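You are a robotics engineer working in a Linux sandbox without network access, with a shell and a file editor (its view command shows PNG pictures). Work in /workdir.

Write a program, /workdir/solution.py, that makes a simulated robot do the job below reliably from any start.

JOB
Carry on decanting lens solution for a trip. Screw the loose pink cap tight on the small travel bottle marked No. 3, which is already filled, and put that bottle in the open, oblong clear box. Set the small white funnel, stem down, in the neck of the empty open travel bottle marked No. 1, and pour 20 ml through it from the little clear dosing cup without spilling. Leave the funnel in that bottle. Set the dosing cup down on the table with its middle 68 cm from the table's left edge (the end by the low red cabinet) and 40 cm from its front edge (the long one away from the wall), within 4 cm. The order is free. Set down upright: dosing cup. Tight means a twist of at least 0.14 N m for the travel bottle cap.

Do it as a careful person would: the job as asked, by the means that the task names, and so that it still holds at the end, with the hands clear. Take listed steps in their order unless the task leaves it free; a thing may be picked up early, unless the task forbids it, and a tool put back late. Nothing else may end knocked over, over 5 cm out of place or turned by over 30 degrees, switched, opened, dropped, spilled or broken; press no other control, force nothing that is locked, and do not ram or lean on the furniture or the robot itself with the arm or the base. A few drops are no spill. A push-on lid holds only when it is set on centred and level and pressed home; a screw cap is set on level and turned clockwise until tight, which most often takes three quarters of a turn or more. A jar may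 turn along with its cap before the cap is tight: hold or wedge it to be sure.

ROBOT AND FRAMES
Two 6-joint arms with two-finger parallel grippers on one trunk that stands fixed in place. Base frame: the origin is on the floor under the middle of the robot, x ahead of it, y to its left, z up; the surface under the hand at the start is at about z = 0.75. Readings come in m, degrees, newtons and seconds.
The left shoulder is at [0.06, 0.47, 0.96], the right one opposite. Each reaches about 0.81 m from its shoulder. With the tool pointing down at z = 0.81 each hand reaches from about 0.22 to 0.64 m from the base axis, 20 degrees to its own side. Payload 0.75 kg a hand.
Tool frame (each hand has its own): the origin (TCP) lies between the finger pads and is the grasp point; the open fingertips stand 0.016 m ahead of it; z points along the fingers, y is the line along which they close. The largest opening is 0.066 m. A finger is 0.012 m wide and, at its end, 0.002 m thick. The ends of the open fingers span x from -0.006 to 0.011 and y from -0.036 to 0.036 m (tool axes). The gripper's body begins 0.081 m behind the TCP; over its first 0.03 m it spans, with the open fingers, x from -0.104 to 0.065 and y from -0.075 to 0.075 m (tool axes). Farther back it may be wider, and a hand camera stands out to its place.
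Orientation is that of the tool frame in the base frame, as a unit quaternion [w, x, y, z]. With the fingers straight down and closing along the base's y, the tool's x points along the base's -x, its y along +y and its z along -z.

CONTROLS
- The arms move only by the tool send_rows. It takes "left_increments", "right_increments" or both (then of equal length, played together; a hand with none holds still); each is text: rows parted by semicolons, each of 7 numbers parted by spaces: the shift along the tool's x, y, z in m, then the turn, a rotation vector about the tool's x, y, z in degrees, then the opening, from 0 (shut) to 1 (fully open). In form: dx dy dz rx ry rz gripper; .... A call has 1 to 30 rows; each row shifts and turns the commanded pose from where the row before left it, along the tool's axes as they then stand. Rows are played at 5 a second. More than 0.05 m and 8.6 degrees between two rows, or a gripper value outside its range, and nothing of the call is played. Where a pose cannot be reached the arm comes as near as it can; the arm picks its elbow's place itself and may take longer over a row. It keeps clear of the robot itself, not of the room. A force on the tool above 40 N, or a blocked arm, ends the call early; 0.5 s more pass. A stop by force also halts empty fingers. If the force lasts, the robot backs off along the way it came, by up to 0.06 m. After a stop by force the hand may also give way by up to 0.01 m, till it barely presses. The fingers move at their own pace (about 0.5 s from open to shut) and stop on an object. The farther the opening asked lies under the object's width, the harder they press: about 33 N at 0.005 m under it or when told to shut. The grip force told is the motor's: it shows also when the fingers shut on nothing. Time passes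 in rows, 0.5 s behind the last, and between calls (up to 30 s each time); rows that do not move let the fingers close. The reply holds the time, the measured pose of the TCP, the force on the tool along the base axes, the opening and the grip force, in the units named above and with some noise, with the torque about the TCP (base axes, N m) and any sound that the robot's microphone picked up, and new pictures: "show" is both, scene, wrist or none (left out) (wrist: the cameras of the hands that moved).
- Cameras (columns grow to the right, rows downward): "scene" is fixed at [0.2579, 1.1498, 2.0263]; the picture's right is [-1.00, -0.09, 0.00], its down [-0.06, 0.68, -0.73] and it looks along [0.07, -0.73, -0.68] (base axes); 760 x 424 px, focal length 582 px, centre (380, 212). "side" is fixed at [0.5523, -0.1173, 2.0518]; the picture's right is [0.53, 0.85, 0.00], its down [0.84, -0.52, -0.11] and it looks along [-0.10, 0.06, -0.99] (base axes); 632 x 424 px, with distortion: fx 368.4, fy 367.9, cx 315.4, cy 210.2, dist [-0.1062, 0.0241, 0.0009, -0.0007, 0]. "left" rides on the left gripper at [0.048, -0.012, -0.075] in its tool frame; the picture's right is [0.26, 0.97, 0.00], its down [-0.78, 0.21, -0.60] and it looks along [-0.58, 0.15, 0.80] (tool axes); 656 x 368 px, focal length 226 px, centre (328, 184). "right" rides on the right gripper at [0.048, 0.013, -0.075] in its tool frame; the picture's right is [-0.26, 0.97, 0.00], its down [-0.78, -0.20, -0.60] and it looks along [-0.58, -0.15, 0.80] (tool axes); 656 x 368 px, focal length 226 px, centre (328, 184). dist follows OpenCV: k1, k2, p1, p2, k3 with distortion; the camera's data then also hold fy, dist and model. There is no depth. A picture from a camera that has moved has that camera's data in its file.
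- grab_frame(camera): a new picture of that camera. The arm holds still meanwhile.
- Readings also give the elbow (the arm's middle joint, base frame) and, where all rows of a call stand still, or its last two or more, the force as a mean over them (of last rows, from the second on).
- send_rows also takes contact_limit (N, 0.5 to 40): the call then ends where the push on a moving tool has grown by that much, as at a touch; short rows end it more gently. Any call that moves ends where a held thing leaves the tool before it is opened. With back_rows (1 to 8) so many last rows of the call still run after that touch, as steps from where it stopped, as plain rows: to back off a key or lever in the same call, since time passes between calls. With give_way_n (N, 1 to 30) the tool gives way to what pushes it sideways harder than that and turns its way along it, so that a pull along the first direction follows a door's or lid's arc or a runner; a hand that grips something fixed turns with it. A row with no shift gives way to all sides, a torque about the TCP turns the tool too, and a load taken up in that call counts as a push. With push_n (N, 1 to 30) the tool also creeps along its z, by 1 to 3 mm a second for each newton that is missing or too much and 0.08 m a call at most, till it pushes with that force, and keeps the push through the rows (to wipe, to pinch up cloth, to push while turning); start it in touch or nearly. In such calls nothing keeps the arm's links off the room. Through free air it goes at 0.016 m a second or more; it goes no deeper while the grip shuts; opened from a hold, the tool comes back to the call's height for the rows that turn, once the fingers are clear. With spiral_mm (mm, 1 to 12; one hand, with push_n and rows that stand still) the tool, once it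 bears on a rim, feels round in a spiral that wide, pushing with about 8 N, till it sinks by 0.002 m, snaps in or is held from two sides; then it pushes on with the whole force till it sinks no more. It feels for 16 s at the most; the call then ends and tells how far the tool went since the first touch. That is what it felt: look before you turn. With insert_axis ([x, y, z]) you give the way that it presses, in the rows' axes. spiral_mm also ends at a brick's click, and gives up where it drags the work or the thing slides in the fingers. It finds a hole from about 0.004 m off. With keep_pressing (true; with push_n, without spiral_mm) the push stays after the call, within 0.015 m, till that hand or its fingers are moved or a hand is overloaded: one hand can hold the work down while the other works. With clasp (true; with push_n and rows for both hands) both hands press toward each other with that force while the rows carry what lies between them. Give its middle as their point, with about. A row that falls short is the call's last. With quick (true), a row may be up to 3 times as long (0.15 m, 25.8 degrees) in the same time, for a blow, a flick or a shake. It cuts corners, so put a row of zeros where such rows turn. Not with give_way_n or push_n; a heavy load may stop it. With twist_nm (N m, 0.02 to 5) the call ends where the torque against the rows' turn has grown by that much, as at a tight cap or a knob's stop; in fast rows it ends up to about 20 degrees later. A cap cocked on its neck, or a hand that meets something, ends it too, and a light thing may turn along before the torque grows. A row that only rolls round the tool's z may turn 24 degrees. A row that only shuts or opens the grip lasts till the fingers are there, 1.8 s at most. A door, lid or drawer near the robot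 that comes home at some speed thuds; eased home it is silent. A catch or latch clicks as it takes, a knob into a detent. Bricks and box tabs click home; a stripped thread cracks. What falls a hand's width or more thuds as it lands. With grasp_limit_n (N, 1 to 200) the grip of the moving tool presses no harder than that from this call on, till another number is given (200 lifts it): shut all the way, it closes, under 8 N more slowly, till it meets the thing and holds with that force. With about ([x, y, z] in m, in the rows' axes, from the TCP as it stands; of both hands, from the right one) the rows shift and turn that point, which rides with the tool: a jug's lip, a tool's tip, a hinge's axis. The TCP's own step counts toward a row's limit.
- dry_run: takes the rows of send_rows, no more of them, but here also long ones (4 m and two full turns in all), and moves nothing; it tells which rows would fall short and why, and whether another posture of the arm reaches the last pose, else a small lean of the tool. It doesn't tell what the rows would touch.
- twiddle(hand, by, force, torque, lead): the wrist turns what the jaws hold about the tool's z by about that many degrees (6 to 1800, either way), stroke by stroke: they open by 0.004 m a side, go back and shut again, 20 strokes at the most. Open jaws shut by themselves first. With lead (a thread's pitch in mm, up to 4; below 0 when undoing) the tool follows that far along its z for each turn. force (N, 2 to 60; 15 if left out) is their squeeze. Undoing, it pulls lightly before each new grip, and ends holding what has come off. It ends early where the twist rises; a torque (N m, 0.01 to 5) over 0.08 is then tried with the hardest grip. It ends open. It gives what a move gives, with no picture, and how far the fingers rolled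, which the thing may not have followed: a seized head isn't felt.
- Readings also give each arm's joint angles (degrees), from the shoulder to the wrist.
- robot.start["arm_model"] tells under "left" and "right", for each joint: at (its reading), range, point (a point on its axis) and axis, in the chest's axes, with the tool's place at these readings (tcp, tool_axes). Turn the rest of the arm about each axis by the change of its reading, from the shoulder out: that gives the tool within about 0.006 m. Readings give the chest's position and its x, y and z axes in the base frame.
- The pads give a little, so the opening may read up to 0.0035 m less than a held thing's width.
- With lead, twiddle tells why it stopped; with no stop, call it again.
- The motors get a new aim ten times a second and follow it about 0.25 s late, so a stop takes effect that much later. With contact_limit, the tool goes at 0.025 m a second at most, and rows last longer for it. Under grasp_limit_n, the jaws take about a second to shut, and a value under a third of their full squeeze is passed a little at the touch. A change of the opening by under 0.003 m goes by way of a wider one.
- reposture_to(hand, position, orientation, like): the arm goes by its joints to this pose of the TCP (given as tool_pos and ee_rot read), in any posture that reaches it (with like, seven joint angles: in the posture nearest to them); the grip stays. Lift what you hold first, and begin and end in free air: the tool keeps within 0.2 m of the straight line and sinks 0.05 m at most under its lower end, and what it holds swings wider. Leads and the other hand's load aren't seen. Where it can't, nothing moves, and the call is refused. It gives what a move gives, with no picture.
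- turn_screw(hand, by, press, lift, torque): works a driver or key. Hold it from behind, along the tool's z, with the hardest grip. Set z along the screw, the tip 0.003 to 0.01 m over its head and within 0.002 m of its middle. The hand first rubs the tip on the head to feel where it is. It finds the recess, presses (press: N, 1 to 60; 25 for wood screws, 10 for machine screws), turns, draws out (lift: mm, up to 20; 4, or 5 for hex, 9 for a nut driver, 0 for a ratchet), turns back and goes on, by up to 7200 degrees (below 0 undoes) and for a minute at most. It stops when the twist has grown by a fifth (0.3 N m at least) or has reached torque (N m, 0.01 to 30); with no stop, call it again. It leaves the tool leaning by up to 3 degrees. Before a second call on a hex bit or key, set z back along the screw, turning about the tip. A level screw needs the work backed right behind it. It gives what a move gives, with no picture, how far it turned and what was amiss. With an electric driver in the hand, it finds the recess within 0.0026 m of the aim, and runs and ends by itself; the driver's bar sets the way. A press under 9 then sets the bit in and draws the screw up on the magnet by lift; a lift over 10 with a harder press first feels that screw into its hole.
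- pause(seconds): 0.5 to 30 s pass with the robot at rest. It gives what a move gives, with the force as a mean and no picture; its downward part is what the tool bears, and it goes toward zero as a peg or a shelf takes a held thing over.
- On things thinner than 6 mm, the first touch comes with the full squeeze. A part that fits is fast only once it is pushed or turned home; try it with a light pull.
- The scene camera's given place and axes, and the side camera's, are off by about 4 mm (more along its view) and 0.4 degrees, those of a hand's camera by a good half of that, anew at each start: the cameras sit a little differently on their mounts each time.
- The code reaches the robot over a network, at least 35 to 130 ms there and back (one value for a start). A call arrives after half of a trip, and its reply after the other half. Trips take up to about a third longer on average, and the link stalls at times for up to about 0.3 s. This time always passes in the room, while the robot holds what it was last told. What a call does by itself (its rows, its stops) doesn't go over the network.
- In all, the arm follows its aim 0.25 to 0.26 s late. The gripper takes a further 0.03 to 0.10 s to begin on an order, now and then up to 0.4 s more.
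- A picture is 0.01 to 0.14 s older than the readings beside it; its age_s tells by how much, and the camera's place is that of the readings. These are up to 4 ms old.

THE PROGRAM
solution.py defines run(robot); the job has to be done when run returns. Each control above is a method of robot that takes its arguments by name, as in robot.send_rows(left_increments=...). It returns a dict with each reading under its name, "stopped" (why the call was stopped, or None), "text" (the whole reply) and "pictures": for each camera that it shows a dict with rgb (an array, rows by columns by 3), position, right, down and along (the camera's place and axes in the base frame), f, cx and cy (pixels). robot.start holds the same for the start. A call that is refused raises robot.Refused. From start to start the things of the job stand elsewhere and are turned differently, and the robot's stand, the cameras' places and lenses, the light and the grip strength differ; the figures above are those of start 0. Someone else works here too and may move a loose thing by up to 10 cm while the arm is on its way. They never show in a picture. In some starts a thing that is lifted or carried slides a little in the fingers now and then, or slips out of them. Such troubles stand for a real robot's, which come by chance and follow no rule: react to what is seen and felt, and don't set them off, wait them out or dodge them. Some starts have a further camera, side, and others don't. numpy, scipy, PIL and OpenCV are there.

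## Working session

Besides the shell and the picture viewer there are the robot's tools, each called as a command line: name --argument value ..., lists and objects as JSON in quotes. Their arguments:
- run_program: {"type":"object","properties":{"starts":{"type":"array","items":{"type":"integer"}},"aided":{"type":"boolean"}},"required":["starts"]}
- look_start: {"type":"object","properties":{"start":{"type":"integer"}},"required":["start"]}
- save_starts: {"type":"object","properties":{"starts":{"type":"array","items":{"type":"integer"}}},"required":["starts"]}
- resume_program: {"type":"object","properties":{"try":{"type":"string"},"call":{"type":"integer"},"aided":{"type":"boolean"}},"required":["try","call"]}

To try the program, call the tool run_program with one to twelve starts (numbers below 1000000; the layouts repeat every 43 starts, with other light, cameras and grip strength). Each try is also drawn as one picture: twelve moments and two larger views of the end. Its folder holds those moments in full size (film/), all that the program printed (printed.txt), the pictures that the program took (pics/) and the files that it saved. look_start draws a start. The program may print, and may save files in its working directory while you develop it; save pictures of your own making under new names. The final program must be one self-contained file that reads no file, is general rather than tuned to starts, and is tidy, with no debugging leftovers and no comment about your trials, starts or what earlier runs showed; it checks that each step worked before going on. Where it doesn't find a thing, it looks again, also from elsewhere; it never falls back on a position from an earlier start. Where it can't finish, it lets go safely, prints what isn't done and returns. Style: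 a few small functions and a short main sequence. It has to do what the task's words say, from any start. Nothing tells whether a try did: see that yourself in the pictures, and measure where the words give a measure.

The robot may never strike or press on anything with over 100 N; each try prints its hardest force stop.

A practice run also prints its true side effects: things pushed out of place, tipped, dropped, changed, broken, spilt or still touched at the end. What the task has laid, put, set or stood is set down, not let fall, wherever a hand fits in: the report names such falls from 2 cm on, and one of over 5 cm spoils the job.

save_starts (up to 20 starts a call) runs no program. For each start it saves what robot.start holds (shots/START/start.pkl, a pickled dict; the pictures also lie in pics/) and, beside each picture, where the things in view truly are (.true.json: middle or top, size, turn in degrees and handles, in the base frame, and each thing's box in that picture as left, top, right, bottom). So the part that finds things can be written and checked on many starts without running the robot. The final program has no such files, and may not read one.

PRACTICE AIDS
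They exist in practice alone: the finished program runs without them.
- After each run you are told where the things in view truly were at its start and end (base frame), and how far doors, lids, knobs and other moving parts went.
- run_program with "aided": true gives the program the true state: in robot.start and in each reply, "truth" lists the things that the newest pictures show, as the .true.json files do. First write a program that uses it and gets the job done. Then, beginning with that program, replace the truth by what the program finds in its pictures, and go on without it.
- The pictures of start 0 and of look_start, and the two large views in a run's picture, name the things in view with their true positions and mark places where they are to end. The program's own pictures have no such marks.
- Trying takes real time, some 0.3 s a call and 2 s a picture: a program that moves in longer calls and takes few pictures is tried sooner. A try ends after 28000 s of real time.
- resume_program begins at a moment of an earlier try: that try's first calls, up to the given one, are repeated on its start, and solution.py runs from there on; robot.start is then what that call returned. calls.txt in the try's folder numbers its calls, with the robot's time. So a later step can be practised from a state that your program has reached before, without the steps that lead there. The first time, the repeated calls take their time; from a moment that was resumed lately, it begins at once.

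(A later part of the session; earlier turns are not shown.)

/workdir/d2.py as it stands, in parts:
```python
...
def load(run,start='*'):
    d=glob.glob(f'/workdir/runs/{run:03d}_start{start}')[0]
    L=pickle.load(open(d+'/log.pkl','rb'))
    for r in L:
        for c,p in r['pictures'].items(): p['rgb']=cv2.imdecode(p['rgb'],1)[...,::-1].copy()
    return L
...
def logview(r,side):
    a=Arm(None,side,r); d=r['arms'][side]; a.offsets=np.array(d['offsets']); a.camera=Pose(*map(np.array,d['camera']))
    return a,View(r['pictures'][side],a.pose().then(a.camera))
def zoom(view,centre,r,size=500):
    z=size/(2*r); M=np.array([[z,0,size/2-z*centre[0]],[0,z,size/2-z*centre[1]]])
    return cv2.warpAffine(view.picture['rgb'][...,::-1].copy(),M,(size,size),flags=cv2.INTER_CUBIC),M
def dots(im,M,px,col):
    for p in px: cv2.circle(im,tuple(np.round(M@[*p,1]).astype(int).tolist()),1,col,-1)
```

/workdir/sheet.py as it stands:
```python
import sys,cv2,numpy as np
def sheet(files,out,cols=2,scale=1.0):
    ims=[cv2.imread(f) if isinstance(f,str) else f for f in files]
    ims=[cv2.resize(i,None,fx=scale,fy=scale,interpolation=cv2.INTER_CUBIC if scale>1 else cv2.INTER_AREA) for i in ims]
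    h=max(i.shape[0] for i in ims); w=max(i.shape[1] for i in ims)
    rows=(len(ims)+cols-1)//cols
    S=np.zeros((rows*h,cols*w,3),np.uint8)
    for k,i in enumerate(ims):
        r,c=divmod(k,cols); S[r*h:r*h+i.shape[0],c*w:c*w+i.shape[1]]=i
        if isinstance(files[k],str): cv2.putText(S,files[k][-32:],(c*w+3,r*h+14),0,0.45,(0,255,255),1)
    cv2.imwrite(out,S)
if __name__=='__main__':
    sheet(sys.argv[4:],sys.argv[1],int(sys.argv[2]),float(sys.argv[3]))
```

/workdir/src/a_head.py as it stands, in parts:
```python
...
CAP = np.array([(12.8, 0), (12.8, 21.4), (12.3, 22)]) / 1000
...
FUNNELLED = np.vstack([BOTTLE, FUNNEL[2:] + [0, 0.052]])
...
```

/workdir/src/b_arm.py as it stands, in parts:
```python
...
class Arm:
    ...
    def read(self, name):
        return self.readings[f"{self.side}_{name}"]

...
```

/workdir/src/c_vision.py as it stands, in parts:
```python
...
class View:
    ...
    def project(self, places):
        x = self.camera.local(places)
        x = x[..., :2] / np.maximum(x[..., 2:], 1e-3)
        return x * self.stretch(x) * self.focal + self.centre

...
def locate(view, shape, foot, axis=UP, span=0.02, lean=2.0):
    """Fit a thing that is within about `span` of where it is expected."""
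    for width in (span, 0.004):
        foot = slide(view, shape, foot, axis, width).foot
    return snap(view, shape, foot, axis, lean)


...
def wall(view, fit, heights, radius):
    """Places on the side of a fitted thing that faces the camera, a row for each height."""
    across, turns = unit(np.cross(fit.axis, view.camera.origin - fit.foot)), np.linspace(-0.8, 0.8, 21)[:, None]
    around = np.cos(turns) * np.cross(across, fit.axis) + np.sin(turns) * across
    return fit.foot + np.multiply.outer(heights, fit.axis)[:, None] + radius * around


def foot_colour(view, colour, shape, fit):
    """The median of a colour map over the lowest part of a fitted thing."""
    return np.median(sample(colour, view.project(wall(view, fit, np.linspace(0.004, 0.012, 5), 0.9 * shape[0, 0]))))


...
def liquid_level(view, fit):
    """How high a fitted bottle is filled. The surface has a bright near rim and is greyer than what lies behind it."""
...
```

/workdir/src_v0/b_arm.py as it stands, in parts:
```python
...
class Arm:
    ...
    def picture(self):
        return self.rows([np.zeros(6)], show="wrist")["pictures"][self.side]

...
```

```bash
cd /workdir && cat src/e_search.py src/f_handling.py
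```

```text
# ---------------------------------------------------------------- searching

def seen_load(view, tool, load):
    """The load as the hand's camera sees it: it may have slid, or swung about the finger pads."""
    thing, foot, up = load
    view = view.pinkness() if thing.shape is CAP else view
    fit = snap(view, thing.shape, tool.place(foot), tool.axes @ up, 4)
    slipped = max((locate(view, thing.shape, tool.place(about_y(swing) @ foot), tool.axes @ about_y(swing) @ up, 0.008, 6)
                   for swing in (0, -12, 12, -24, 24)), key=lambda fit: fit.score)
    trust = np.clip((fit.score - FAIR_FIT) / 0.3, 0, 1)
    if slipped.score > max(fit.score + 0.15, FAIR_FIT):
        fit, trust = slipped, 1
    return Load(thing, foot + trust * (tool.local(fit.foot) - foot), unit(up + trust * (fit.axis @ tool.axes - up)))


def feel_load(arm):
    """Make sure that the hand still has its load. The fingers' gap also tells how far the tapered cup has slid."""
    thing, foot, up = arm.load
    gap, before = arm.read("finger_gap"), arm.gap
    if gap < 0.5 * thing.width - 0.004:
        arm.load = None
        raise Trouble(f"{thing.name} is not in the hand")
    if thing.shape is CUP:
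        arm.load, arm.gap = Load(thing, foot + up * (before - gap) / CUP_TAPER, up), gap


def check_load(arm):
    """See how the load sits in the hand. Returns the view past it."""
    view, tool = arm.view(), arm.pose()
    feel_load(arm)
    if angle(arm.up, -UP) < 48:  # a flatter hand has no wood behind its load
        arm.load = seen_load(view, tool, arm.load)
    view.hide(arm.load.thing.shape, tool.place(arm.load.foot), tool.axes @ arm.load.up)
    return view


def look_at(world, arm, place, tilt=35, roll=0, far=0.0):
    """A hand's view of a place, past its upright load if it has one. None if the arm cannot get there."""
    bearings = [(leaning(lean, roll), None if lean else roll) for lean in range(tilt, 56 if tilt else 1, 10)]
    for up, roll in [(arm.load.up, arm.roll)] if arm.load else bearings:
        distance = max(far, (TABLE + SAFE + arm.hang(up) - place[2]) / -up[2])
        point = np.array([0, 0.35 * distance + 0.025 if arm.load else 0, distance])
        if world.room(arm, arm.posture(place, up, point, roll), 0.066) > 0:
            world.use(arm).travel(place, up, point, roll)
            return check_load(arm) if arm.load else arm.view()
    return None


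def fixed_views(world):
    for arm in world.arms:
        arm.park()
    return [View(world.robot.grab_frame(camera=camera)["pictures"][camera])
            for camera in ("scene", "side") if camera in world.robot.start["pictures"]]


def survey(world, turn):
    """Views of the whole work place from the fixed cameras and, in each turn differently, from the hands."""
    views = fixed_views(world)
    for arm, side in zip(world.arms, (1, -1)):
        own = [look_at(world, arm, on_table((x - 0.03 * turn, side * (y - 0.05 * turn))), 25 - 5 * turn, far=0.3)
               for x, y in ((0.45, 0.3), (0.33, 0.1), (0.55, 0.07))]
        if all(own) and not world.sightings:
            seat_camera(arm, [view.picture for view in own])
        views += filter(None, own)
    return views


def likeness(views, shape):
    """A map of how well a standing shape suits all views, each of which may be off by a little."""
    votes, weights = np.zeros((2, *GRID.shape[:2]))
    for view in views:
        inside = sample(view.free, view.project(GRID + shape[:, 1].mean() * UP)) > 0.5
        scores, seen = np.zeros((2, *inside.shape))
        scores[inside], seen[inside] = score_spots(view, shape, GRID[inside])
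        votes += cv2.dilate(scores, cv2.getStructuringElement(cv2.MORPH_ELLIPSE, (13, 13))) * seen ** 2
        weights += seen ** 3
    return cv2.GaussianBlur(votes / (weights + 0.7), (0, 0), 2)


def greyness(views, height):
    """A map of how grey the table looks at a height: -1 for bare wood."""
    pixels = [view.project(GRID + height * UP) for view in views]
    return (sum(sample(view.grey, p) for view, p in zip(views, pixels))
            / (sum(sample(view.free, p) for view, p in zip(views, pixels)) + 0.3))


def peak(scores, radius):
    """The best place on a map, which is then struck off it."""
    place = GRID.reshape(-1, 3)[scores.argmax()]
    scores[np.linalg.norm(GRID - place, axis=2) < radius] = -np.inf
    return place


def sees_box(world, arm, place):
    """Whether a hand finds the box near a place. If so, its place is renewed."""
    view = look_at(world, arm, on_table(place), 25, far=0.3)
    box, score = fit_box(view, place) if view else (None, 0)
    if score > 0.55:
        world.box = box
    return score > 0.55


def find_box(world, views):
    grey = greyness(views, 0.03)
    scores = cv2.GaussianBlur(grey, (0, 0), 12) - 0.5 * cv2.GaussianBlur(grey, (0, 0), 30)
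    for _ in range(4):
        place = peak(scores, 0.1)
        if any(sees_box(world, arm, place) for arm in world.nearest_arms(place)):
            return


def has_white_lid(view, thing, fit):
    return sample(view.shade, view.project([fit.foot + thing.height * fit.axis]))[0] > 125


def recognise(world, arm, place, wanted):
    """Look at a place from close by, and take note if one of the wanted things stands there."""
    view = look_at(world, arm, place + 0.025 * UP)
    twins = {world.full, world.empty} if {world.full, world.empty} <= set(wanted) else ()
    for span in (0.015, 0.035) if view else ():
        fits = [(locate(view, thing.shape, place, span=span, lean=3), thing) for thing in wanted]
        for fit, thing in sorted(fits, key=lambda pair: -pair[0].score):
            mistaken = (thing in twins and is_filled(view, fit) != (thing is world.full)
                        or thing is world.cup and has_white_lid(view, thing, fit))
            if fit.score > SURE_FIT and world.suits(view, thing, fit) and not mistaken:
                thing.stand(fit.foot)
                world.sight(arm, view, thing, fit)
                return True
    return False


def find_missing(world):
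    """Search, with other views in each turn, till the box and all things are recognised."""
    for turn in range(3):
        if not world.missing() and world.box is not None:
            return
        views = survey(world, turn)
        world.bare = greyness(views, 0) < -0.3
        if world.box is None:
            find_box(world, views)
        maps = {thing: likeness(views, thing.shape) for thing in world.missing()}
        for _ in range(len(maps) + 3):
            wanted = world.missing()
            if wanted:
                scores = np.where(world.gap(GRID) > 0.015, np.max([maps[thing] for thing in wanted], axis=0), -1)
                place = peak(scores, 0.025)
                for scores_of_one in maps.values():
                    scores_of_one[np.isinf(scores)] = -1
                any(recognise(world, arm, place, wanted) for arm in world.nearest_arms(place))


def regroup(world):
    """After a mishap: get the hands clear, see what is still in its place and search for the rest."""
    for arm in world.arms:
        arm.rise()
        if arm.load:
            with suppress(Trouble):
                feel_load(arm)
        if not arm.load:
            arm.grip(0.066)
    for thing in world.things:
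        if thing.foot is not None and not any(world.sees(arm, thing, look_at(world, arm, thing.at(0.025)))
                                              for arm in world.nearest_arms(thing.foot)):
            thing.foot = None
    if world.box is not None and not any(sees_box(world, arm, world.box) for arm in world.nearest_arms(world.box)):
        world.box = None
    find_missing(world)


def measure_edge(world, arm, middle, outward):
    """Where the table ends in a direction, seen by a hand or else by a fixed camera."""
    lines = (on_table(middle) + np.multiply.outer(np.arange(-0.12, 0.12, 0.01), np.cross(outward, UP))[:, None]
             + np.multiply.outer(np.arange(-0.2, 0.2, 0.004), outward))
    for tilt, far in ((15, 0.3), (25, 0.38), (None, None)):
        for view in filter(None, [look_at(world, arm, on_table(middle), tilt, far=far)] if tilt else fixed_views(world)):
            end = wood_end(view, lines)
            if end is not None:
                return end
    raise Trouble("cannot find the table's edges")


def take_stock(world):
    """Find everything, show each arm the things from several sides, and measure the table."""
    find_missing(world)
    world.need(*world.things)
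    for arm in world.arms:
        near = sorted(world.things, key=lambda thing: apart(thing.foot, arm.shoulder))
        for middle, tilt, roll in [(near[0], 0, -90), (near[0], 0, 90), *((thing, 25, 0) for thing in near[1:4])]:
            view = look_at(world, arm, middle.at(0.025), tilt, roll)
            for thing in world.things:
                if view and apart(thing.foot, middle.foot) < 0.22 and sample(view.free, view.project([thing.foot]))[0]:
                    world.sees(arm, thing, view, span=0.025)
    for thing in world.things:
        thing.foot = on_table(thing.mark.xy)
    front = measure_edge(world, world.right, (0.18, -0.8), np.array([-1, 0, 0]))
    left = measure_edge(world, world.left, (0.5, 0.45), np.array([0, 1, 0]))
    world.corner = np.array([front[0], left[1]])
# ---------------------------------------------------------------- handling

APPROACH = 0.07  # the last stretch to a thing, along the fingers
STILL = np.zeros(6)

Grip = namedtuple("Grip", "arm up roll")


def grips(arms, tilts):
    """Ways to hold a thing: leaning outward by one of some tilts, or straight down at any roll."""
    return [Grip(arm, leaning(tilt), roll) for tilt in tilts for arm in arms
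            for roll in ((None,) if tilt else (0, -40, 40, -80, 80, -120, 120))]


def sideways_grips(arms, tilts):
    """Ways to hold a thing with the hand leaning to the left or the right."""
    return [Grip(arm, leaning(tilt), roll) for roll in (-45, 45, -80, 80, -115, 115) for tilt in tilts for arm in arms]


def held(arm):
    return Grip(arm, arm.load.up, arm.roll)


def workable(world, grip, thing, foot, *but):
    """Whether a hand has the reach and the room to take a thing from a place or to put it there."""
    arm, up, roll = grip
    stations = [(on_table(foot, SAFE + thing.waist + 0.025), 0)] + [(foot + thing.waist * UP, t * APPROACH) for t in (0, 0.5, 1)]
    return all(world.room(arm, arm.posture(place, up, back * UP, roll), thing.opening, thing, *but) > 0.005
               for place, back in stations)


def first_workable(world, choice, thing, foot, *but):
    return next((grip for grip in choice if workable(world, grip, thing, foot, *but)), None)


def free_spot(world, thing, near, usable):
    """The nearest bare spot of the table that is usable, even if it is missed by a little."""
    bare = cv2.erode(world.bare.astype(np.uint8), np.ones((19, 19)), borderValue=0) > 0
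    spots = GRID[::5, ::5][(bare & (world.gap(GRID, thing) > thing.width / 2 + 0.03))[::5, ::5]]
    for spot in sorted(spots, key=lambda spot: apart(spot, near)):
        if all(usable(spot + about_z(turn) @ [0.01, 0, 0]) for turn in (0, 90, 180, 270)):
            return spot
    raise NoRoom(f"there is no room for {thing.name}")


def pick(world, grip, thing):
    arm, up, roll = grip
    world.confirm(arm, thing, look_at(world, arm, thing.at(thing.height / 2), 25))
    arm.travel(thing.at(thing.waist), up, APPROACH * UP, roll)
    world.confirm(arm, thing, arm.view())
    arm.grip(thing.opening)
    arm.move(thing.at(thing.waist), 0.03 * UP, speed=0.06)
    arm.move(thing.at(thing.waist), 0.002 * UP, speed=0.04, within=0.0015)
    arm.load, thing.foot = Load(thing, arm.pose().local(thing.foot) * [1, 0, 1], up), None
    for force in (7, thing.force):
        arm.grip(0, force)
    arm.rise()
    check_load(arm)


def release(arm):
    """Open the fingers and draw them back the way they came."""
    arm.grip(arm.load.thing.opening)
    arm.load = None
    arm.move(arm.pose().origin, APPROACH * UP, speed=0.06)
    arm.grip(0.066)


def set_down(world, arm, foot):
    world.use(arm).travel(foot + 0.025 * UP, arm.load.up, arm.load.foot, arm.roll)
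    check_load(arm)
    for height, speed in ((0.008, 0.05), (-0.002, 0.025)):
        arm.carry(foot + height * UP, speed=speed)
    arm.load.thing.stand(foot)
    release(arm)


def put_aside(world, arm, usable=lambda spot: True):
    """Stand the load on the nearest usable spot."""
    thing = arm.load.thing
    spot = free_spot(world, thing, arm.pose().origin, lambda spot: workable(world, held(arm), thing, spot) and usable(spot))
    set_down(world, arm, spot)
    world.confirm(arm, thing, arm.view())


def shift(world, thing, usable):
    """Move a thing to the nearest usable spot, unless it stands on one."""
    world.need(thing)
    for arm in world.arms:
        if arm.load and (arm.load.thing is thing or not usable(thing.foot)):
            put_aside(world, arm, usable if arm.load.thing is thing else lambda spot: True)
    if not usable(thing.foot):
        arms = world.nearest_arms(thing.foot)
        choice = [grip for grip in grips(arms, (25, 15, 35, 0, 45)) + sideways_grips(arms, (25,))
                  if workable(world, grip, thing, thing.foot)]
        spot = free_spot(world, thing, thing.foot, lambda spot: usable(spot) and first_workable(world, choice, thing, spot))
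        grip = first_workable(world, choice, thing, spot)
        pick(world, grip, thing)
        set_down(world, grip.arm, spot)
        world.confirm(grip.arm, thing, grip.arm.view())


def take(world, thing, choice, serves=lambda grip: True):
    """Get a thing into a hand, with one of a choice of grips that serves for what comes next."""
    for arm in world.arms:
        if arm.load and arm.load.thing is not thing:
            put_aside(world, arm)
    for arm in world.arms:
        if arm.load and serves(held(arm)):
            return arm
    choice = list(filter(serves, choice))
    shift(world, thing, lambda spot: first_workable(world, choice, thing, spot))
    grip = first_workable(world, choice, thing, thing.foot)
    if not grip:
        raise NoRoom(f"there is no way to grip {thing.name}")
    pick(world, grip, thing)
    return grip.arm


def hover(world, arm, target, height):
    """Bring the load over a target, and see just where both are."""
    world.use(arm).carry(target.at(height), speed=0.12, within=0.005)
    world.confirm(arm, target, check_load(arm))
```

```bash
cd /workdir && cat src/g_job.py; cat exp/common.py exp/hooks.py exp/devwrap.py; cat d2.py tr.sh state.py
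```

```text
# ---------------------------------------------------------------- the job

TIGHT = 0.21  # N m on the wrist's reading, which has the joint's friction in it
CUP_GOAL = np.array([0.40, -0.68])  # from the table's front left corner
POUR_TILTS = (55, 50, 45)
DOSE = 20  # ml, which is less than the cup holds
DOSE_TIP, TIP_PER_ML = 70, 2  # how far the cup is tipped for the dose, and how much farther for each ml more


def screw_cap_on(world):
    arm, bottle = world.left, world.full
    shift(world, bottle, lambda spot: workable(world, Grip(arm, -UP, 0), world.capped, spot, bottle))
    take(world, world.cap, grips([arm], [0]), lambda grip: grip.arm is arm)
    arm.travel(bottle.at(0.15), arm.load.up, arm.load.foot, roll=-160)
    for height in (0.15, 0.115):
        hover(world, arm, bottle, height)
    arm.home_in(bottle.at(bottle.height))
    arm.rows([STILL] * 8, push_n=5)
    if arm.load_foot()[2] < TABLE + 0.074:
        arm.rows([[0, 0, 0, 0, 0, 15]] * 21, push_n=6)
    for lift in (0.02, SAFE - 0.02):
        arm.move(arm.pose().origin + lift * UP, speed=0.05 + lift / 2)
    if locate(arm.view(), BOTTLE, bottle.foot, span=0.006).score > FAIR_FIT:
        raise Trouble("the cap did not take hold of the bottle")
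    bottle.foot, arm.load = None, Load(world.capped, arm.load.foot - 0.063 * arm.load.up, arm.load.up)
    world.join(world.cap, bottle, world.capped)


def twist_home(arm):
    """Turn the hand on till the torque shows that the cap is tight."""
    torque = 0
    for _ in range(3):
        stop = arm.rows([[0, 0, 0, 0, 0, 3.5]] * 28, twist_nm=max(TIGHT - torque, 0.05))["stopped"] or ""
        torque = max(arm.read("moment")[2], 0)
        feel_load(arm)
        if "torque" in stop or torque > TIGHT:
            return
    raise Trouble("the cap did not come tight")


def tighten_cap(world):
    """The right hand holds the bottle in the air while the left one turns the cap."""
    left, right = world.arms
    take(world, world.capped, grips([left], [0]), lambda grip: grip.arm is left and angle(grip.up, -UP) < 6)
    world.use(left).travel(np.array([0.33, 0.12, 1.0]), -UP, roll=-140)
    check_load(left)
    body = left.pose().place(left.load.foot + 0.026 * left.load.up)
    right.go(body, leaning(90), 0.12 * UP)
    try:
        for back, speed in ((0.06, 0.1), (-0.002, 0.05)):
            right.move(body, back * UP, speed=speed, within=0.003)
        right.grip(0, 200)
        if abs(right.gap - world.capped.width) > 0.007:
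            raise Trouble("the right hand has no good hold of the bottle")
        twist_home(left)
    finally:
        right.forget_aim()
        right.grip(0.066)
        right.move(right.pose().origin, 0.12 * UP, speed=0.1)
        right.park()


def pack_bottle(world):
    def spot_for(grip):
        spots = (on_table(world.box, 0.002) + along * about_z(world.box[2])[:, 0] for along in (0, -0.03, 0.03))
        return next((spot for spot in spots if workable(world, grip, bottle, spot, "box")), None)

    bottle, box = world.capped, world.box
    world.need(bottle)
    arm = take(world, bottle, grips(world.nearest_arms(box), (25, 35, 15, 45, 0, 50, 55)), lambda grip: spot_for(grip) is not None)
    if not sees_box(world, arm, box) or apart(box, world.box) > 0.03:
        raise Trouble("the box is not where it should be")
    spot = spot_for(held(arm))
    if spot is None:
        raise NoRoom("the box is out of reach")
    set_down(world, arm, spot)
    view = arm.view()
    if sample(view.pink, view.project(bottle.at(0.078) + np.mgrid[-1:1:5j, -1:1:5j, 0:1].T * 0.01)).mean() < 0.3:
        raise Trouble("the bottle is not in the box")
    world.things.remove(bottle)


def pours(world, grip):
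    """Whether a grip on the cup serves for pouring, which needs a wrist that is not quite straight."""
    arm, up, roll = grip
    bottle = world.funnelled
    return (roll is None and angle(up, -UP) > 40 and workable(world, grip, world.cup, bottle.at(SAFE), bottle)
            and abs(arm.posture(bottle.at(SAFE + world.cup.waist), up)[4]) > 4)


def free_cup(world):
    """Move the cup if the bottle, with the funnel in it, would keep the pouring hand from it."""
    world.need(world.cup, world.empty)
    later = copy(world)
    later.join(world.funnel, world.empty, world.funnelled)
    choice = [grip for grip in grips(world.nearest_arms(world.cup.foot), POUR_TILTS) if pours(later, grip)]
    shift(world, world.cup, lambda spot: first_workable(later, choice, world.cup, spot))


def seat_funnel(world):
    """The stem has hardly any play in the neck, so it is set on gently, and anew if it meets the rim."""
    funnel, bottle = world.funnel, world.empty
    world.need(funnel, bottle)
    arms = world.nearest_arms(bottle.foot)
    arm = take(world, funnel, grips(arms, (25, 32, 18)) + sideways_grips(arms, (25,)) + grips(arms, (12.5,)),
               lambda grip: workable(world, grip, funnel, bottle.at(0.052), bottle))
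    hover(world, arm, bottle, SAFE)
    for aside in (0, -0.001, 0.001, 0, -0.002, 0.002):
        hover(world, arm, bottle, 0.1)
        arm.home_in(bottle.at(0.078) + aside * unit(arm.pose().axes[:, 0] * [1, 1, 0]))
        check_load(arm)
        if arm.load_foot()[2] < bottle.at(0.0755)[2]:
            break
    else:
        raise Trouble("the funnel's stem does not find the neck")
    for height in (0.062, 0.053):
        arm.nudge(arm.turns_to(bottle.at(height)))
    world.join(funnel, bottle, world.funnelled)
    release(arm)
    world.confirm(arm, world.funnelled, arm.view())


def tipped(load, tip):
    """With the cup tipped by rolling the hand: the vertical, and the place for the funnel's mouth, in tool axes.

    That place is a little behind the lip, because a slow stream clings to the cup's wall.
    """
    steep = load.up[2] ** 2
    up = about_z(np.degrees(np.arccos(np.clip((np.cos(np.radians(tip)) - steep) / (1 - steep), -1, 1)))) @ load.up
    downhill, ahead = (v / max(np.linalg.norm(v), 0.3) for v in (load.up * (up @ load.up) - up, load.up - up * (up @ load.up)))
    lip = load.foot + CUP[-1, 1] * load.up + CUP[-1, 0] * downhill
    return up, lip - 0.005 * ahead - np.interp(tip, [0, 20, 35, 55, 80], [0.06, 0.05, 0.035, 0.026, 0.02]) * up


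def tip_cup(arm, mouth, most):
    """Tip the cup over the funnel's mouth, let it run out that far, and right it."""
    for tip in (0, 12, 21, *np.linspace(33, most, 4)):
        feel_load(arm)
        arm.go(mouth, *tipped(arm.load, tip), speed=0.04 if tip else 0.1, within=0.003 if tip < 30 else np.inf)
    arm.rows([STILL] * 15)
    for tip in (55, 28, 0):
        arm.go(mouth + 0.008 * UP, *tipped(arm.load, tip), speed=0.1)


def read_dose(world, arm):
    """Look at the bottle past the cup: where it stands, and how many ml are in it."""
    bottle = world.funnelled
    world.use(arm).travel(bottle.at(SAFE) + 0.15 * unit((arm.shoulder - bottle.foot) * [1, 1, 0]), arm.load.up, arm.load.foot)
    view = check_load(arm)
    world.confirm(arm, bottle, view)
    return liquid_level(view, locate(view, bottle.shape, bottle.foot, span=0.006)) * ML_PER_M


def pour(world):
    cup, bottle = world.cup, world.funnelled
    world.need(cup, bottle)
    arm = take(world, cup, grips(world.nearest_arms(cup.foot) if cup.foot is not None else world.arms, POUR_TILTS),
               lambda grip: pours(world, grip))
    tip, dose = DOSE_TIP, read_dose(world, arm)
    while dose < DOSE + 0.2 and tip < 90:
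        tip_cup(arm, bottle.at(bottle.height), tip)
        dose = read_dose(world, arm)
        tip += TIP_PER_ML * np.clip(DOSE + 1 - dose, 1, 4)
    if dose < DOSE - 1:
        raise Trouble(f"only {dose:.0f} ml can be seen in the bottle")


def park_cup(world):
    cup, middle = world.cup, on_table(world.corner + CUP_GOAL)
    goal = max([middle] + [middle + about_z(turn) @ [0.012, 0, 0] for turn in range(0, 360, 45)],
               key=lambda spot: min(world.gap(spot, cup), 0.1))
    if cup.foot is None or apart(cup.foot, goal) > 0.012:
        arm = take(world, cup, grips(world.nearest_arms(goal), (35, 25, 45, 15, 0)),
                   lambda grip: workable(world, grip, cup, goal))
        set_down(world, arm, goal)
        world.confirm(arm, cup, arm.view())


def clear_hands(world):
    for arm in world.arms:
        if arm.load:
            put_aside(world, arm)
    for arm in world.arms:
        arm.park()


def attempt(world, step):
    """Whether a step worked within a few tries, with a fresh look at everything before each new one."""
    world.least_bend = ELBOW_BENT
    for again in range(4):
        try:
            if again:
                regroup(world)
            step(world)
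            return True
        except (Trouble, world.robot.Refused) as trouble:
            print(f"{step.__name__}: {trouble}")
            world.least_bend -= 7 if isinstance(trouble, NoRoom) else 3
    return False


def run(robot):
    world = World(robot)
    ready = attempt(world, take_stock)
    for part, steps in (("capping and packing bottle No. 3", (screw_cap_on, tighten_cap, pack_bottle)),
                        ("pouring into bottle No. 1", (free_cup, seat_funnel, pour)),
                        ("setting the dosing cup in its place", (park_cup,))):
        if not (ready and all(attempt(world, step) for step in steps)):
            print(f"Not done: {part}")
    if not attempt(world, clear_hands):
        print("Not done: clearing the hands")
NAMES=dict(cap=('travel bottle cap',0),b3=('travel bottle',0),b1=('travel bottle',1),funnel=('small funnel',0),cup=('dosing cup',0),box=('travel box',0))
def st(arm,tag,*names):
    ts=[truth(*NAMES[n]) for n in names]
    say(tag,arm.side[0],'tcp',mm(arm.pose().origin),'q',np.round(arm.joints()),'F',arm.read('wrist_force'),'M',arm.read('moment'),'gap',arm.read('finger_gap'),arm.read('finger_force'),[t and (t['centre'],t['yaw'],t['tilt']) for t in ts])
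KEY={'the pink cap':'cap','bottle No. 3':'b3','bottle No. 1':'b1','the funnel':'funnel','the dosing cup':'cup','the capped bottle':'b3','the bottle with the funnel':'b1'}
NOTES=[]
def note(*a): NOTES.append(f"[{len(LOG)-1} t{STATE.get('t',0):.0f}] "+' '.join(str(x) for x in a)); open('dev.txt','w').write('\n'.join(NOTES)+'\n')
def true_named(name,near):
    L=[t for t in STATE.get('list',[]) if t['name']==name and 'centre' in t]
    return min(L,key=lambda t:apart(t['centre'],near)) if L else None
def true_of(thing,near): return true_named(NAMES[KEY[thing.name]][0],near)
def im(v): return np.round(mm(v)).astype(int)
_sees=World.sees
def sees(s,arm,thing,view,**k):
    old=thing.foot; STATE['scores']=[]; ok=_sees(s,arm,thing,view,**k); t=true_of(thing,thing.foot)
    if STATE.get('step')!='take_stock': note('  sees',arm.side[0],KEY[thing.name],ok,STATE['scores'],'moved',mm(thing.foot-old),'err',t and (im(thing.foot-t['centre'])[:2],t['tilt']))
    return ok
World.sees=sees
_sees_box=sees_box
def sees_box(w,arm,place):
    ok=_sees_box(w,arm,place); t=true_named('travel box',place)
    note('  box',arm.side[0],ok,ok and t and (im(w.box[:2]-t['centre'][:2]),round((w.box[2]-t['yaw'])%180))); return ok
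_is_filled=is_filled
def is_filled(view,fit):
    note('  filled?',round(float(foot_colour(view,view.grey,BOTTLE,fit)),2)); return _is_filled(view,fit)
_read_dose=read_dose
def read_dose(w,arm):
    d=_read_dose(w,arm); note('  dose %.1f'%d); return d
_tip_cup=tip_cup
def tip_cup(arm,mouth,most):
    note('tip_cup %.0f'%most); _tip_cup(arm,mouth,most)
def capturn(arm):
    L=[[t for t in STATE.get('list',[]) if t['name']==n and 'centre' in t and apart(t['centre'],arm.pose().origin)<0.03] for n in ('travel bottle cap','travel bottle')]
    return 'rel %.0f'%((L[0][0]['yaw']-L[1][0]['yaw'])%360) if all(L) else ''
_check_load=check_load
def check_load(arm):
    old=arm.load; STATE['scores']=[]; n=len(STATE.get('fits',[]))
    try: return _check_load(arm)
    finally:
        new=arm.load or old; t=true_of(old.thing,arm.pose().origin); del STATE.get('fits',[])[n:]
        if arm.load: keep_fit(STATE['view'],new.thing.shape,Fit(arm.load_foot(),arm.pose().axes@new.up,max(STATE['scores'],default=0)))
        mid=new.foot+new.thing.height/2*new.up
        note('  load',arm.side[0],KEY[old.thing.name],max(STATE['scores'],default=0),'foot',mm(new.foot),'up',np.round(np.degrees(np.cross(new.up,arm.up)),1),'gap',arm.read('finger_gap'),'true tilt',t and t['tilt'],'err',t and im(arm.pose().place(mid)-t['centre']),'z',im(arm.pose().place(new.foot)[2]-TABLE),capturn(arm))
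_view=Arm.view
def view_(s): STATE['view']=_view(s); return STATE['view']
Arm.view=view_
LOGAIM=[]
_nudge=Arm.nudge
def nudge(s,t):
    LOGAIM.append(s.load_foot()-STATE['goal']); _nudge(s,t)
Arm.nudge=nudge
_home=Arm.home_in
def home_in(s,foot):
    STATE['goal']=foot; n=len(LOG); _home(s,foot); note('  home',len(LOG)-n,'calls, miss',mm(s.load_foot()-foot),'aimed',mm(LOGAIM[-1]))
Arm.home_in=home_in
def traced(name,show=lambda *a,**k:''):
    f=globals()[name]
    def g(*a,**k):
        note(name,show(*a,**k))
        if show.__code__.co_argcount==0: STATE['step']=name
        try: return f(*a,**k)
        except Trouble as e:
            if not getattr(e,'told',0): e.told=1; note('TROUBLE',e)
            raise
    g.__name__=name; globals()[name]=g
for n in ('take_stock','screw_cap_on','tighten_cap','pack_bottle','free_cup','seat_funnel','pour','park_cup','regroup'): traced(n)
traced('pick',lambda w,g,t:(KEY[t.name],g.arm.side,round(angle(g.up,-UP)),g.roll))
traced('set_down',lambda w,a,f,*r:(a.side,im(f).tolist()))
traced('find_missing',lambda w:[KEY[x.name] for x in w.missing()])
_call=Arm.call
def call(s,control,**a):
    r=_call(s,control,**a)
    if r['stopped'] or 'short' in r['text'] or 'push_n' in a or 'twist_nm' in a or 'hear' in r['text'] or 'sound' in r['text']:
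        note('  call',s.side[0],[l[:110] for l in r['text'].split('\n') if 'short' in l or not l.startswith(('left','right','t:','chest'))][:3],'tcp',im(s.pose().origin),'q5',round(s.joints()[5]),'F',s.read('wrist_force'),'M',s.read('moment'),'gaps',r['left_finger_gap'],r['right_finger_gap'])
    return r
Arm.call=call

# ================= development only
import pickle, traceback, time
np.set_printoptions(precision=4, suppress=True, linewidth=170)
LOG=[]; STATE={'truth':{}, 'n':0}
class Logged:
    def __init__(s, robot):
        s._r=robot; s.start=robot.start; s.Refused=robot.Refused; s._keep('start',{},robot.start)
    def _keep(s,name,args,rep):
        d={k:v for k,v in rep.items() if k!='pictures'}; d['call']=name; d['args']=args
        d['pictures']={c:{k:(v if k!='rgb' else cv2.imencode('.png',v[...,::-1])[1]) for k,v in p.items()} for c,p in (rep.get('pictures') or {}).items()}
        w=STATE.get('world')
        if w: d['arms']={a.side:dict(offsets=a.offsets.tolist(),camera=[a.camera.origin.tolist(),a.camera.axes.tolist()],aim=a.aim.tolist(),opening=a.opening) for a in w.arms}
        LOG.append(d)
        if 't' in rep: STATE['t']=rep['t']
        if rep.get('truth'): STATE['list']=rep['truth']
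    def __getattr__(s,name):
        def f(**a):
            if STATE.get('world') and STATE.get('step')!='take_stock': LOG[-1]['world']=snapshot(STATE['world'])
            rep=getattr(s._r,name)(**a); s._keep(name,a,rep); return rep
        return f
def say(*a): print(f"[{len(LOG)-1} t{STATE.get('t',0):.0f}]",*a)
def mm(v): return np.round(np.asarray(v)*1e3,1)
def truth(name,i=0,lst=None):
    L=[t for t in (lst or STATE['list']) if t['name']==name]
    return L[i] if len(L)>i else None
def status(arm,tag=''):
    p=arm.pose()
    say(tag,arm.side[0],'tcp',mm(p.origin),'lag',np.round(arm.aim-arm.joints(),1),'q',np.round(arm.joints(),0),'F',arm.read('wrist_force'),'M',arm.read('moment'),'gap',arm.read('finger_gap'),arm.read('finger_force'),arm.readings['stopped'] or '')
_locate=locate
def keep_fit(view,shape,fit):
    px=outline(view,shape,fit.foot,fit.axis)[1]; c=px.mean(0); r=int(max(40,0.75*np.ptp(px,axis=0).max())); z=300/(2*r)
    M=np.array([[z,0,150-z*c[0]],[0,z,150-z*c[1]]])
    im=cv2.warpAffine(view.picture['rgb'][...,::-1].copy(),M,(300,300),flags=cv2.INTER_CUBIC)
    for p in px: cv2.circle(im,tuple(np.round(M@[*p,1]).astype(int).tolist()),1,(0,255,0),-1)
    cv2.putText(im,f"c{len(LOG)-1} s{fit.score:.2f}",(3,14),0,0.5,(255,255,255),1)
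    STATE.setdefault('fits',[]).append(im)
def locate(view,shape,foot,*a,**k):
    fit=_locate(view,shape,foot,*a,**k)
    STATE.setdefault('scores',[]).append(round(float(fit.score),2))
    if STATE.get('step')!='take_stock': keep_fit(view,shape,fit)
    return fit
def snapshot(w):
    marks={}
    def mk(m): return None if m is None else marks.setdefault(id(m),(len(marks),m.guess.tolist(),m.xy.tolist()))[0]
    names=('cap','full','empty','funnel','cup','capped','funnelled'); nm={id(getattr(w,n)):n for n in names}
    return dict(things=[nm[id(t)] for t in w.things],feet={n:(None if getattr(w,n).foot is None else getattr(w,n).foot.tolist(),mk(getattr(w,n).mark)) for n in names},
      box=None if w.box is None else w.box.tolist(),corner=None if w.corner is None else w.corner.tolist(),bare=None if w.bare is None else cv2.imencode('.png',w.bare.astype(np.uint8))[1].tobytes(),
      sightings=[(s.arm.side,s.joints.tolist(),mk(s.mark),s.seen[0].tolist(),float(s.seen[1])) for s in w.sightings],marks=sorted(marks.values()),
      arms={a.side:dict(offsets=a.offsets.tolist(),camera=[a.camera.origin.tolist(),a.camera.axes.tolist()],aim=a.aim.tolist(),opening=a.opening,gap=a.gap,up=a.up.tolist(),roll=None if a.roll is None else float(a.roll),synced=a.synced,
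         load=a.load and (nm[id(a.load.thing)],a.load.foot.tolist(),a.load.up.tolist())) for a in w.arms},cams=list(w.robot.start['pictures']))
def revive(robot,S):
    dummy=dict(position=[0,0,0],right=[1,0,0],down=[0,1,0],along=[0,0,1])
    robot.start=dict(robot.start,pictures={c:dummy for c in S['cams']}); w=World(robot); marks=[]
    for _,g,xy in S['marks']: marks.append(Mark(g)); marks[-1].xy=np.array(xy)
    for n,(f,m) in S['feet'].items(): t=getattr(w,n); t.foot=f and np.array(f); t.mark=None if m is None else marks[m]
    w.things=[getattr(w,n) for n in S['things']]; w.box=S['box'] and np.array(S['box']); w.corner=S['corner'] and np.array(S['corner'])
    w.bare=S['bare'] and cv2.imdecode(np.frombuffer(S['bare'],np.uint8),0)>0
    w.sightings=[Sighting(getattr(w,a),np.array(q),marks[m],(np.array(p),h)) for a,q,m,p,h in S['sightings']]
    for a in w.arms:
        d=S['arms'][a.side]; a.offsets,a.aim,a.up=(np.array(d[k]) for k in ('offsets','aim','up')); a.camera=Pose(*map(np.array,d['camera']))
        a.gap=d.get('gap'); a.opening,a.roll,a.synced=d['opening'],d['roll'],d['synced']; a.load=d['load'] and Load(getattr(w,d['load'][0]),*map(np.array,d['load'][1:]))
        a.forget_aim()
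    return w
def dump():
    pickle.dump(LOG,open('log.pkl','wb'))
    F=STATE.get('fits',[])
    for k in range(0,len(F),24):
        f=F[k:k+24]; f=f+[np.zeros_like(f[0])]*(-len(f)%6)
        cv2.imwrite(f'fits{k//24}.jpg',cv2.resize(np.vstack([np.hstack(f[i:i+6]) for i in range(0,len(f),6)]),None,fx=.8,fy=.8,interpolation=cv2.INTER_AREA))
_init=World.__init__
def _winit(s,robot):
    _init(s,robot); STATE['world']=s
World.__init__=_winit
def restore(robot,arms):
    pics=robot.start.setdefault('pictures',{}) or {}
    dummy=dict(position=[0,0,0],right=[1,0,0],down=[0,1,0],along=[0,0,1])
    robot.start=dict(robot.start,pictures={'left':dummy,'right':dummy,**pics})
    w=World(robot)
    for a in w.arms:
        d=arms.get(a.side,{})
        for k,v in d.items(): setattr(a,k,Pose(np.array(v[0]),np.array(v[1])) if k=='camera' else v if k=='opening' else np.array(v))
    return w
_run=run
def run(robot):
    try: _run(Logged(robot))
    except Trouble: pass
    except Exception: print(traceback.format_exc()[-900:])
    finally: dump()
import pickle,glob,json,sys
exec(''.join(open(p).read()+'\n' for p in sorted(glob.glob('/workdir/src/*.py'))))
from sheet import sheet
np.set_printoptions(precision=4,suppress=True,linewidth=170)
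def mm(v): return np.round(np.asarray(v)*1e3,1)
def load(run,start='*'):
    d=glob.glob(f'/workdir/runs/{run:03d}_start{start}')[0]
    L=pickle.load(open(d+'/log.pkl','rb'))
    for r in L:
        for c,p in r['pictures'].items(): p['rgb']=cv2.imdecode(p['rgb'],1)[...,::-1].copy()
    return L
def shot(s):
    st=pickle.load(open(f'/workdir/shots/{s}/start.pkl','rb'))
    T={}
    for c in st['pictures']:
        for t in json.load(open(f'/workdir/shots/{s}/pics/000_{c}.true.json'))['things']:
            T[(t['name'],tuple(t.get('centre',t.get('top'))))]=t
    return st,list(T.values())
def logview(r,side):
    a=Arm(None,side,r); d=r['arms'][side]; a.offsets=np.array(d['offsets']); a.camera=Pose(*map(np.array,d['camera']))
    return a,View(r['pictures'][side],a.pose().then(a.camera))
def zoom(view,centre,r,size=500):
    z=size/(2*r); M=np.array([[z,0,size/2-z*centre[0]],[0,z,size/2-z*centre[1]]])
    return cv2.warpAffine(view.picture['rgb'][...,::-1].copy(),M,(size,size),flags=cv2.INTER_CUBIC),M
def dots(im,M,px,col):
    for p in px: cv2.circle(im,tuple(np.round(M@[*p,1]).astype(int).tolist()),1,col,-1)
#!/bin/bash
# tr.sh run start from_call to_call
sed -e 's/array(\[ */[/g; s/\])/]/g; s/  */ /g' runs/$(printf %03d $1)_start$2/dev.txt | awk -v a=$3 -v b=$4 '{n=substr($1,2)+0} n>=a && n<=b' | cut -c1-${5:-230}
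import sys,pickle,glob
d=glob.glob(f'/workdir/runs/{int(sys.argv[1]):03d}_start{sys.argv[2]}')[0]
L=pickle.load(open(d+'/log.pkl','rb')); n=int(sys.argv[3])
first=sum(1 for _ in open(d+'/calls.txt'))-(len(L)-1)
open('/workdir/exp/state.py','w').write('SNAP='+repr(L[n-first]['world'])+'\n'); print(d,first,L[n-first]['call'])
```

```bash
cd /workdir && ./tr.sh 38 4 100 135 200 | head -30; cat > t39.py <<'E'
from d2 import *
ims=[]
for s,c in ((4,113),(6,102)):
    L=load(38,s); r=L[c]
    side=list(r['pictures'])[0]
    a,v=logview(r,side)
    foot=np.array(L[c-1]['world']['feet']['cap'][0])
    fit=locate(v,CAP,foot,span=0.006)
    print(s,side,fit, foot_colour(v,v.pink,CAP,fit))
    px=v.project(wall(v, fit, np.linspace(0.004, 0.012, 5), 0.9 * CAP[0, 0])).reshape(-1,2)
    im,M=zoom(v,px.mean(0),50); dots(im,M,px,(0,255,0)); ims.append(im)
    pk=cv2.warpAffine((v.pink*255).astype(np.uint8),M,(500,500)); ims.append(cv2.cvtColor(pk,cv2.COLOR_GRAY2BGR))
    print(np.round(v.picture['rgb'][px[:,1].astype(int),px[:,0].astype(int)].mean(0)))
cv2.imwrite('o.jpg',np.vstack([np.hstack(ims[:2]),np.hstack(ims[2:])]))
E
python3 t39.py | head -20
```

```text
[101 t245] load l b3 0.49 foot [18.8 -0.3 41.9] up [-0.2 -0.4 0.1] gap 0.0321 true tilt 1 err [1 0 0] z 26 
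[107 t257] sees l b3 True [0.68] moved [ 1.7 -0.9 0.3] err ([2, -1], 0)
[107 t257] pick ('cap', 'left', 0, 0)
[110 t262] sees l cap True [0.84] moved [ 0.5 -0.5 -0.5] err ([2, -1], 0)
[113 t267] sees l cap False [0.88] moved [0. 0. 0.] err ([2, -1], 0)
[113 t267] TROUBLE the pink cap is not where it should be
[113 t267] regroup 
[118 t275] sees l cap True [0.8] moved [-0.3 -0.3 0.1] err ([1, -2], 0)
[120 t278] sees l b3 True [0.72] moved [-0.2 0.2 -0.5] err ([2, -1], 0)
[122 t281] sees l b1 True [0.66] moved [ 0.3 -0.2 0.4] err ([1, 0], 0)
[126 t291] sees r funnel True [0.81] moved [ 0.2 -0.4 -0.5] err ([0, -1], 0)
[128 t296] sees r cup True [0.81] moved [ 0.5 0.1 -0.4] err ([0, 0], 0)
[132 t305] box l True ([-2, -1], 180)
[132 t305] find_missing []
[132 t305] screw_cap_on 
[132 t305] pick ('cap', 'left', 0, 0)
[134 t310] sees l cap True [0.85] moved [0.4 0.2 0.1] err ([2, -1], 0)
4 left Fit(foot=array([0.2816, 0.1886, 0.7498]), axis=array([ 0.0057, -0.0021,  1.    ]), score=np.float64(0.8807812734129697)) 0.0
[108.  54.  51.]
6 left Fit(foot=array([0.3358, 0.1866, 0.7477]), axis=array([-0.0022, -0.0046,  1.    ]), score=np.float64(0.9238616122247352)) 0.46293786
[127.  66.  63.]
```

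View /workdir/o.jpg

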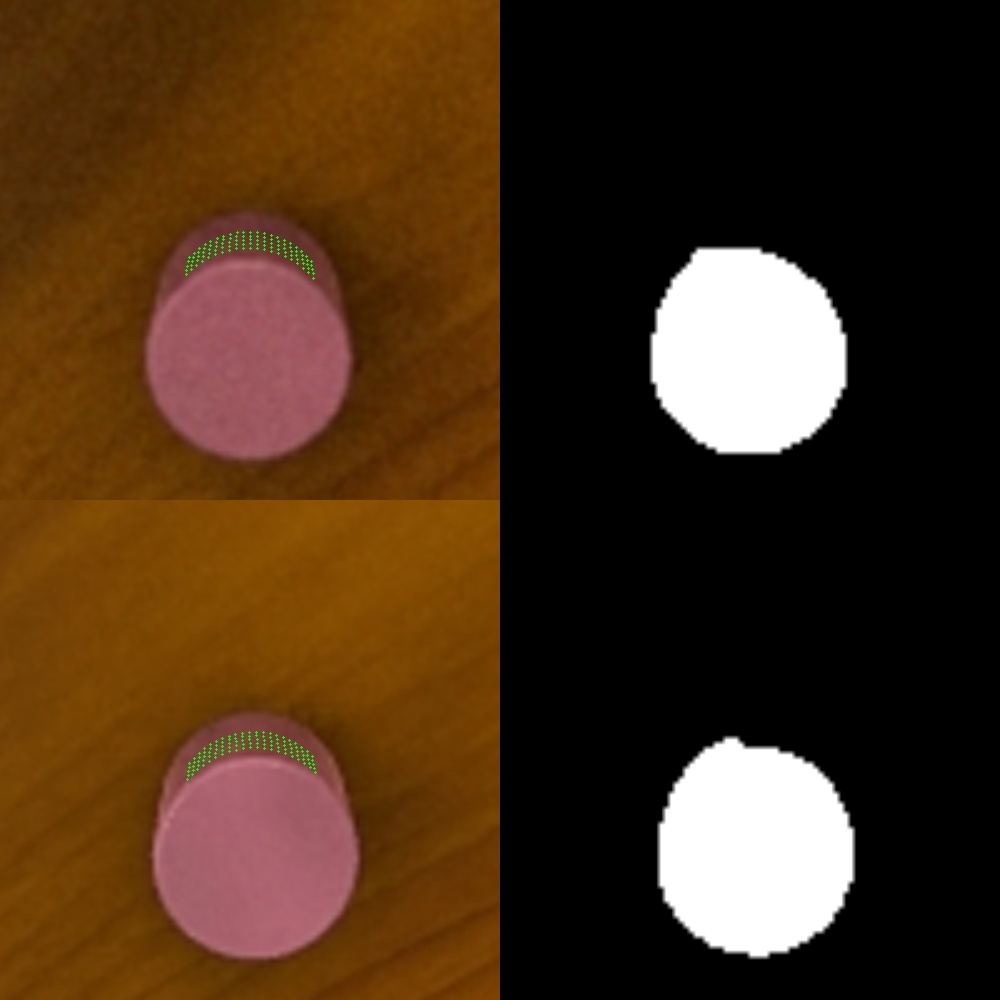

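```bash
cd /workdir && for s in 1 7 9 10 11 12 17; do echo s$s; grep -h "dose\|tip_cup" runs/038_start$s/dev.txt | tr '\n' ' '; echo; done; cat > t40.py <<'E'
from d2 import *
import re
ims=[]
for s in (7,9,11,12):
    L=load(38,s)
    cs=[(int(m[1]),m[2]) for m in re.finditer(r'\[(\d+) t\d+\]\s+dose (\S+)',open(f'runs/038_start{s}/dev.txt').read())][1:4]
    for c,d in cs:
        r=L[c]; side=list(r['pictures'])[0]
        a,v=logview(r,side)
        foot=np.array(r['world']['feet']['funnelled'][0])
        fit=locate(v,FUNNELLED,foot,span=0.006)
        h=liquid_level(v,fit)
        px=v.project(wall(v, fit, np.array([h]), 0.0155)).reshape(-1,2)
        im,M=zoom(v,px.mean(0),30,400); dots(im,M,px[[0,-1]],(0,255,0))
        dots(im,M,v.project(wall(v, fit, np.array([0.024]), 0.0155)).reshape(-1,2)[[0,-1]],(0,0,255))
        cv2.putText(im,f's{s} c{c} {d} {h*875:.1f}',(3,14),0,0.5,(255,255,255),1); ims.append(im)
ims+= [np.zeros_like(ims[0])]*(-len(ims)%4)
cv2.imwrite('o.jpg',np.vstack([np.hstack(ims[i:i+4]) for i in range(0,len(ims),4)]))
E
python3 t40.py | head -20
```

```text
s1
[277 t578]   dose 0.0 [277 t578] tip_cup 70 [290 t628]   dose 21.4 
s7
[308 t676]   dose 0.0 [308 t676] tip_cup 70 [321 t727]   dose 18.9 [321 t727] tip_cup 74 [335 t780]   dose 22.8 
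s9
[346 t636]   dose 0.0 [346 t636] tip_cup 70 [361 t692]   dose 18.6 [361 t692] tip_cup 75 [376 t751]   dose 20.7 
s10
[268 t581]   dose 0.0 [268 t581] tip_cup 70 [282 t632]   dose 20.8 
s11
[325 t643]   dose 0.0 [325 t643] tip_cup 70 [338 t693]   dose 19.6 [338 t693] tip_cup 73 [351 t745]   dose 19.3 [351 t745] tip_cup 76 [365 t801]   dose 22.4 
s12
[339 t806]   dose 0.0 [339 t806] tip_cup 70 [352 t856]   dose 19.3 [352 t856] tip_cup 73 [365 t908]   dose 19.3 [365 t908] tip_cup 77 [379 t962]   dose 19.3 [379 t962] tip_cup 80 [395 t1021]   dose 19.3 [395 t1021] tip_cup 84 [414 t1086]   dose 19.1 [414 t1086] tip_cup 88 [432 t1151]   dose 19.3 
s17
[274 t559]   dose 0.0 [274 t559] tip_cup 70 [288 t614]   dose 20.8 
```

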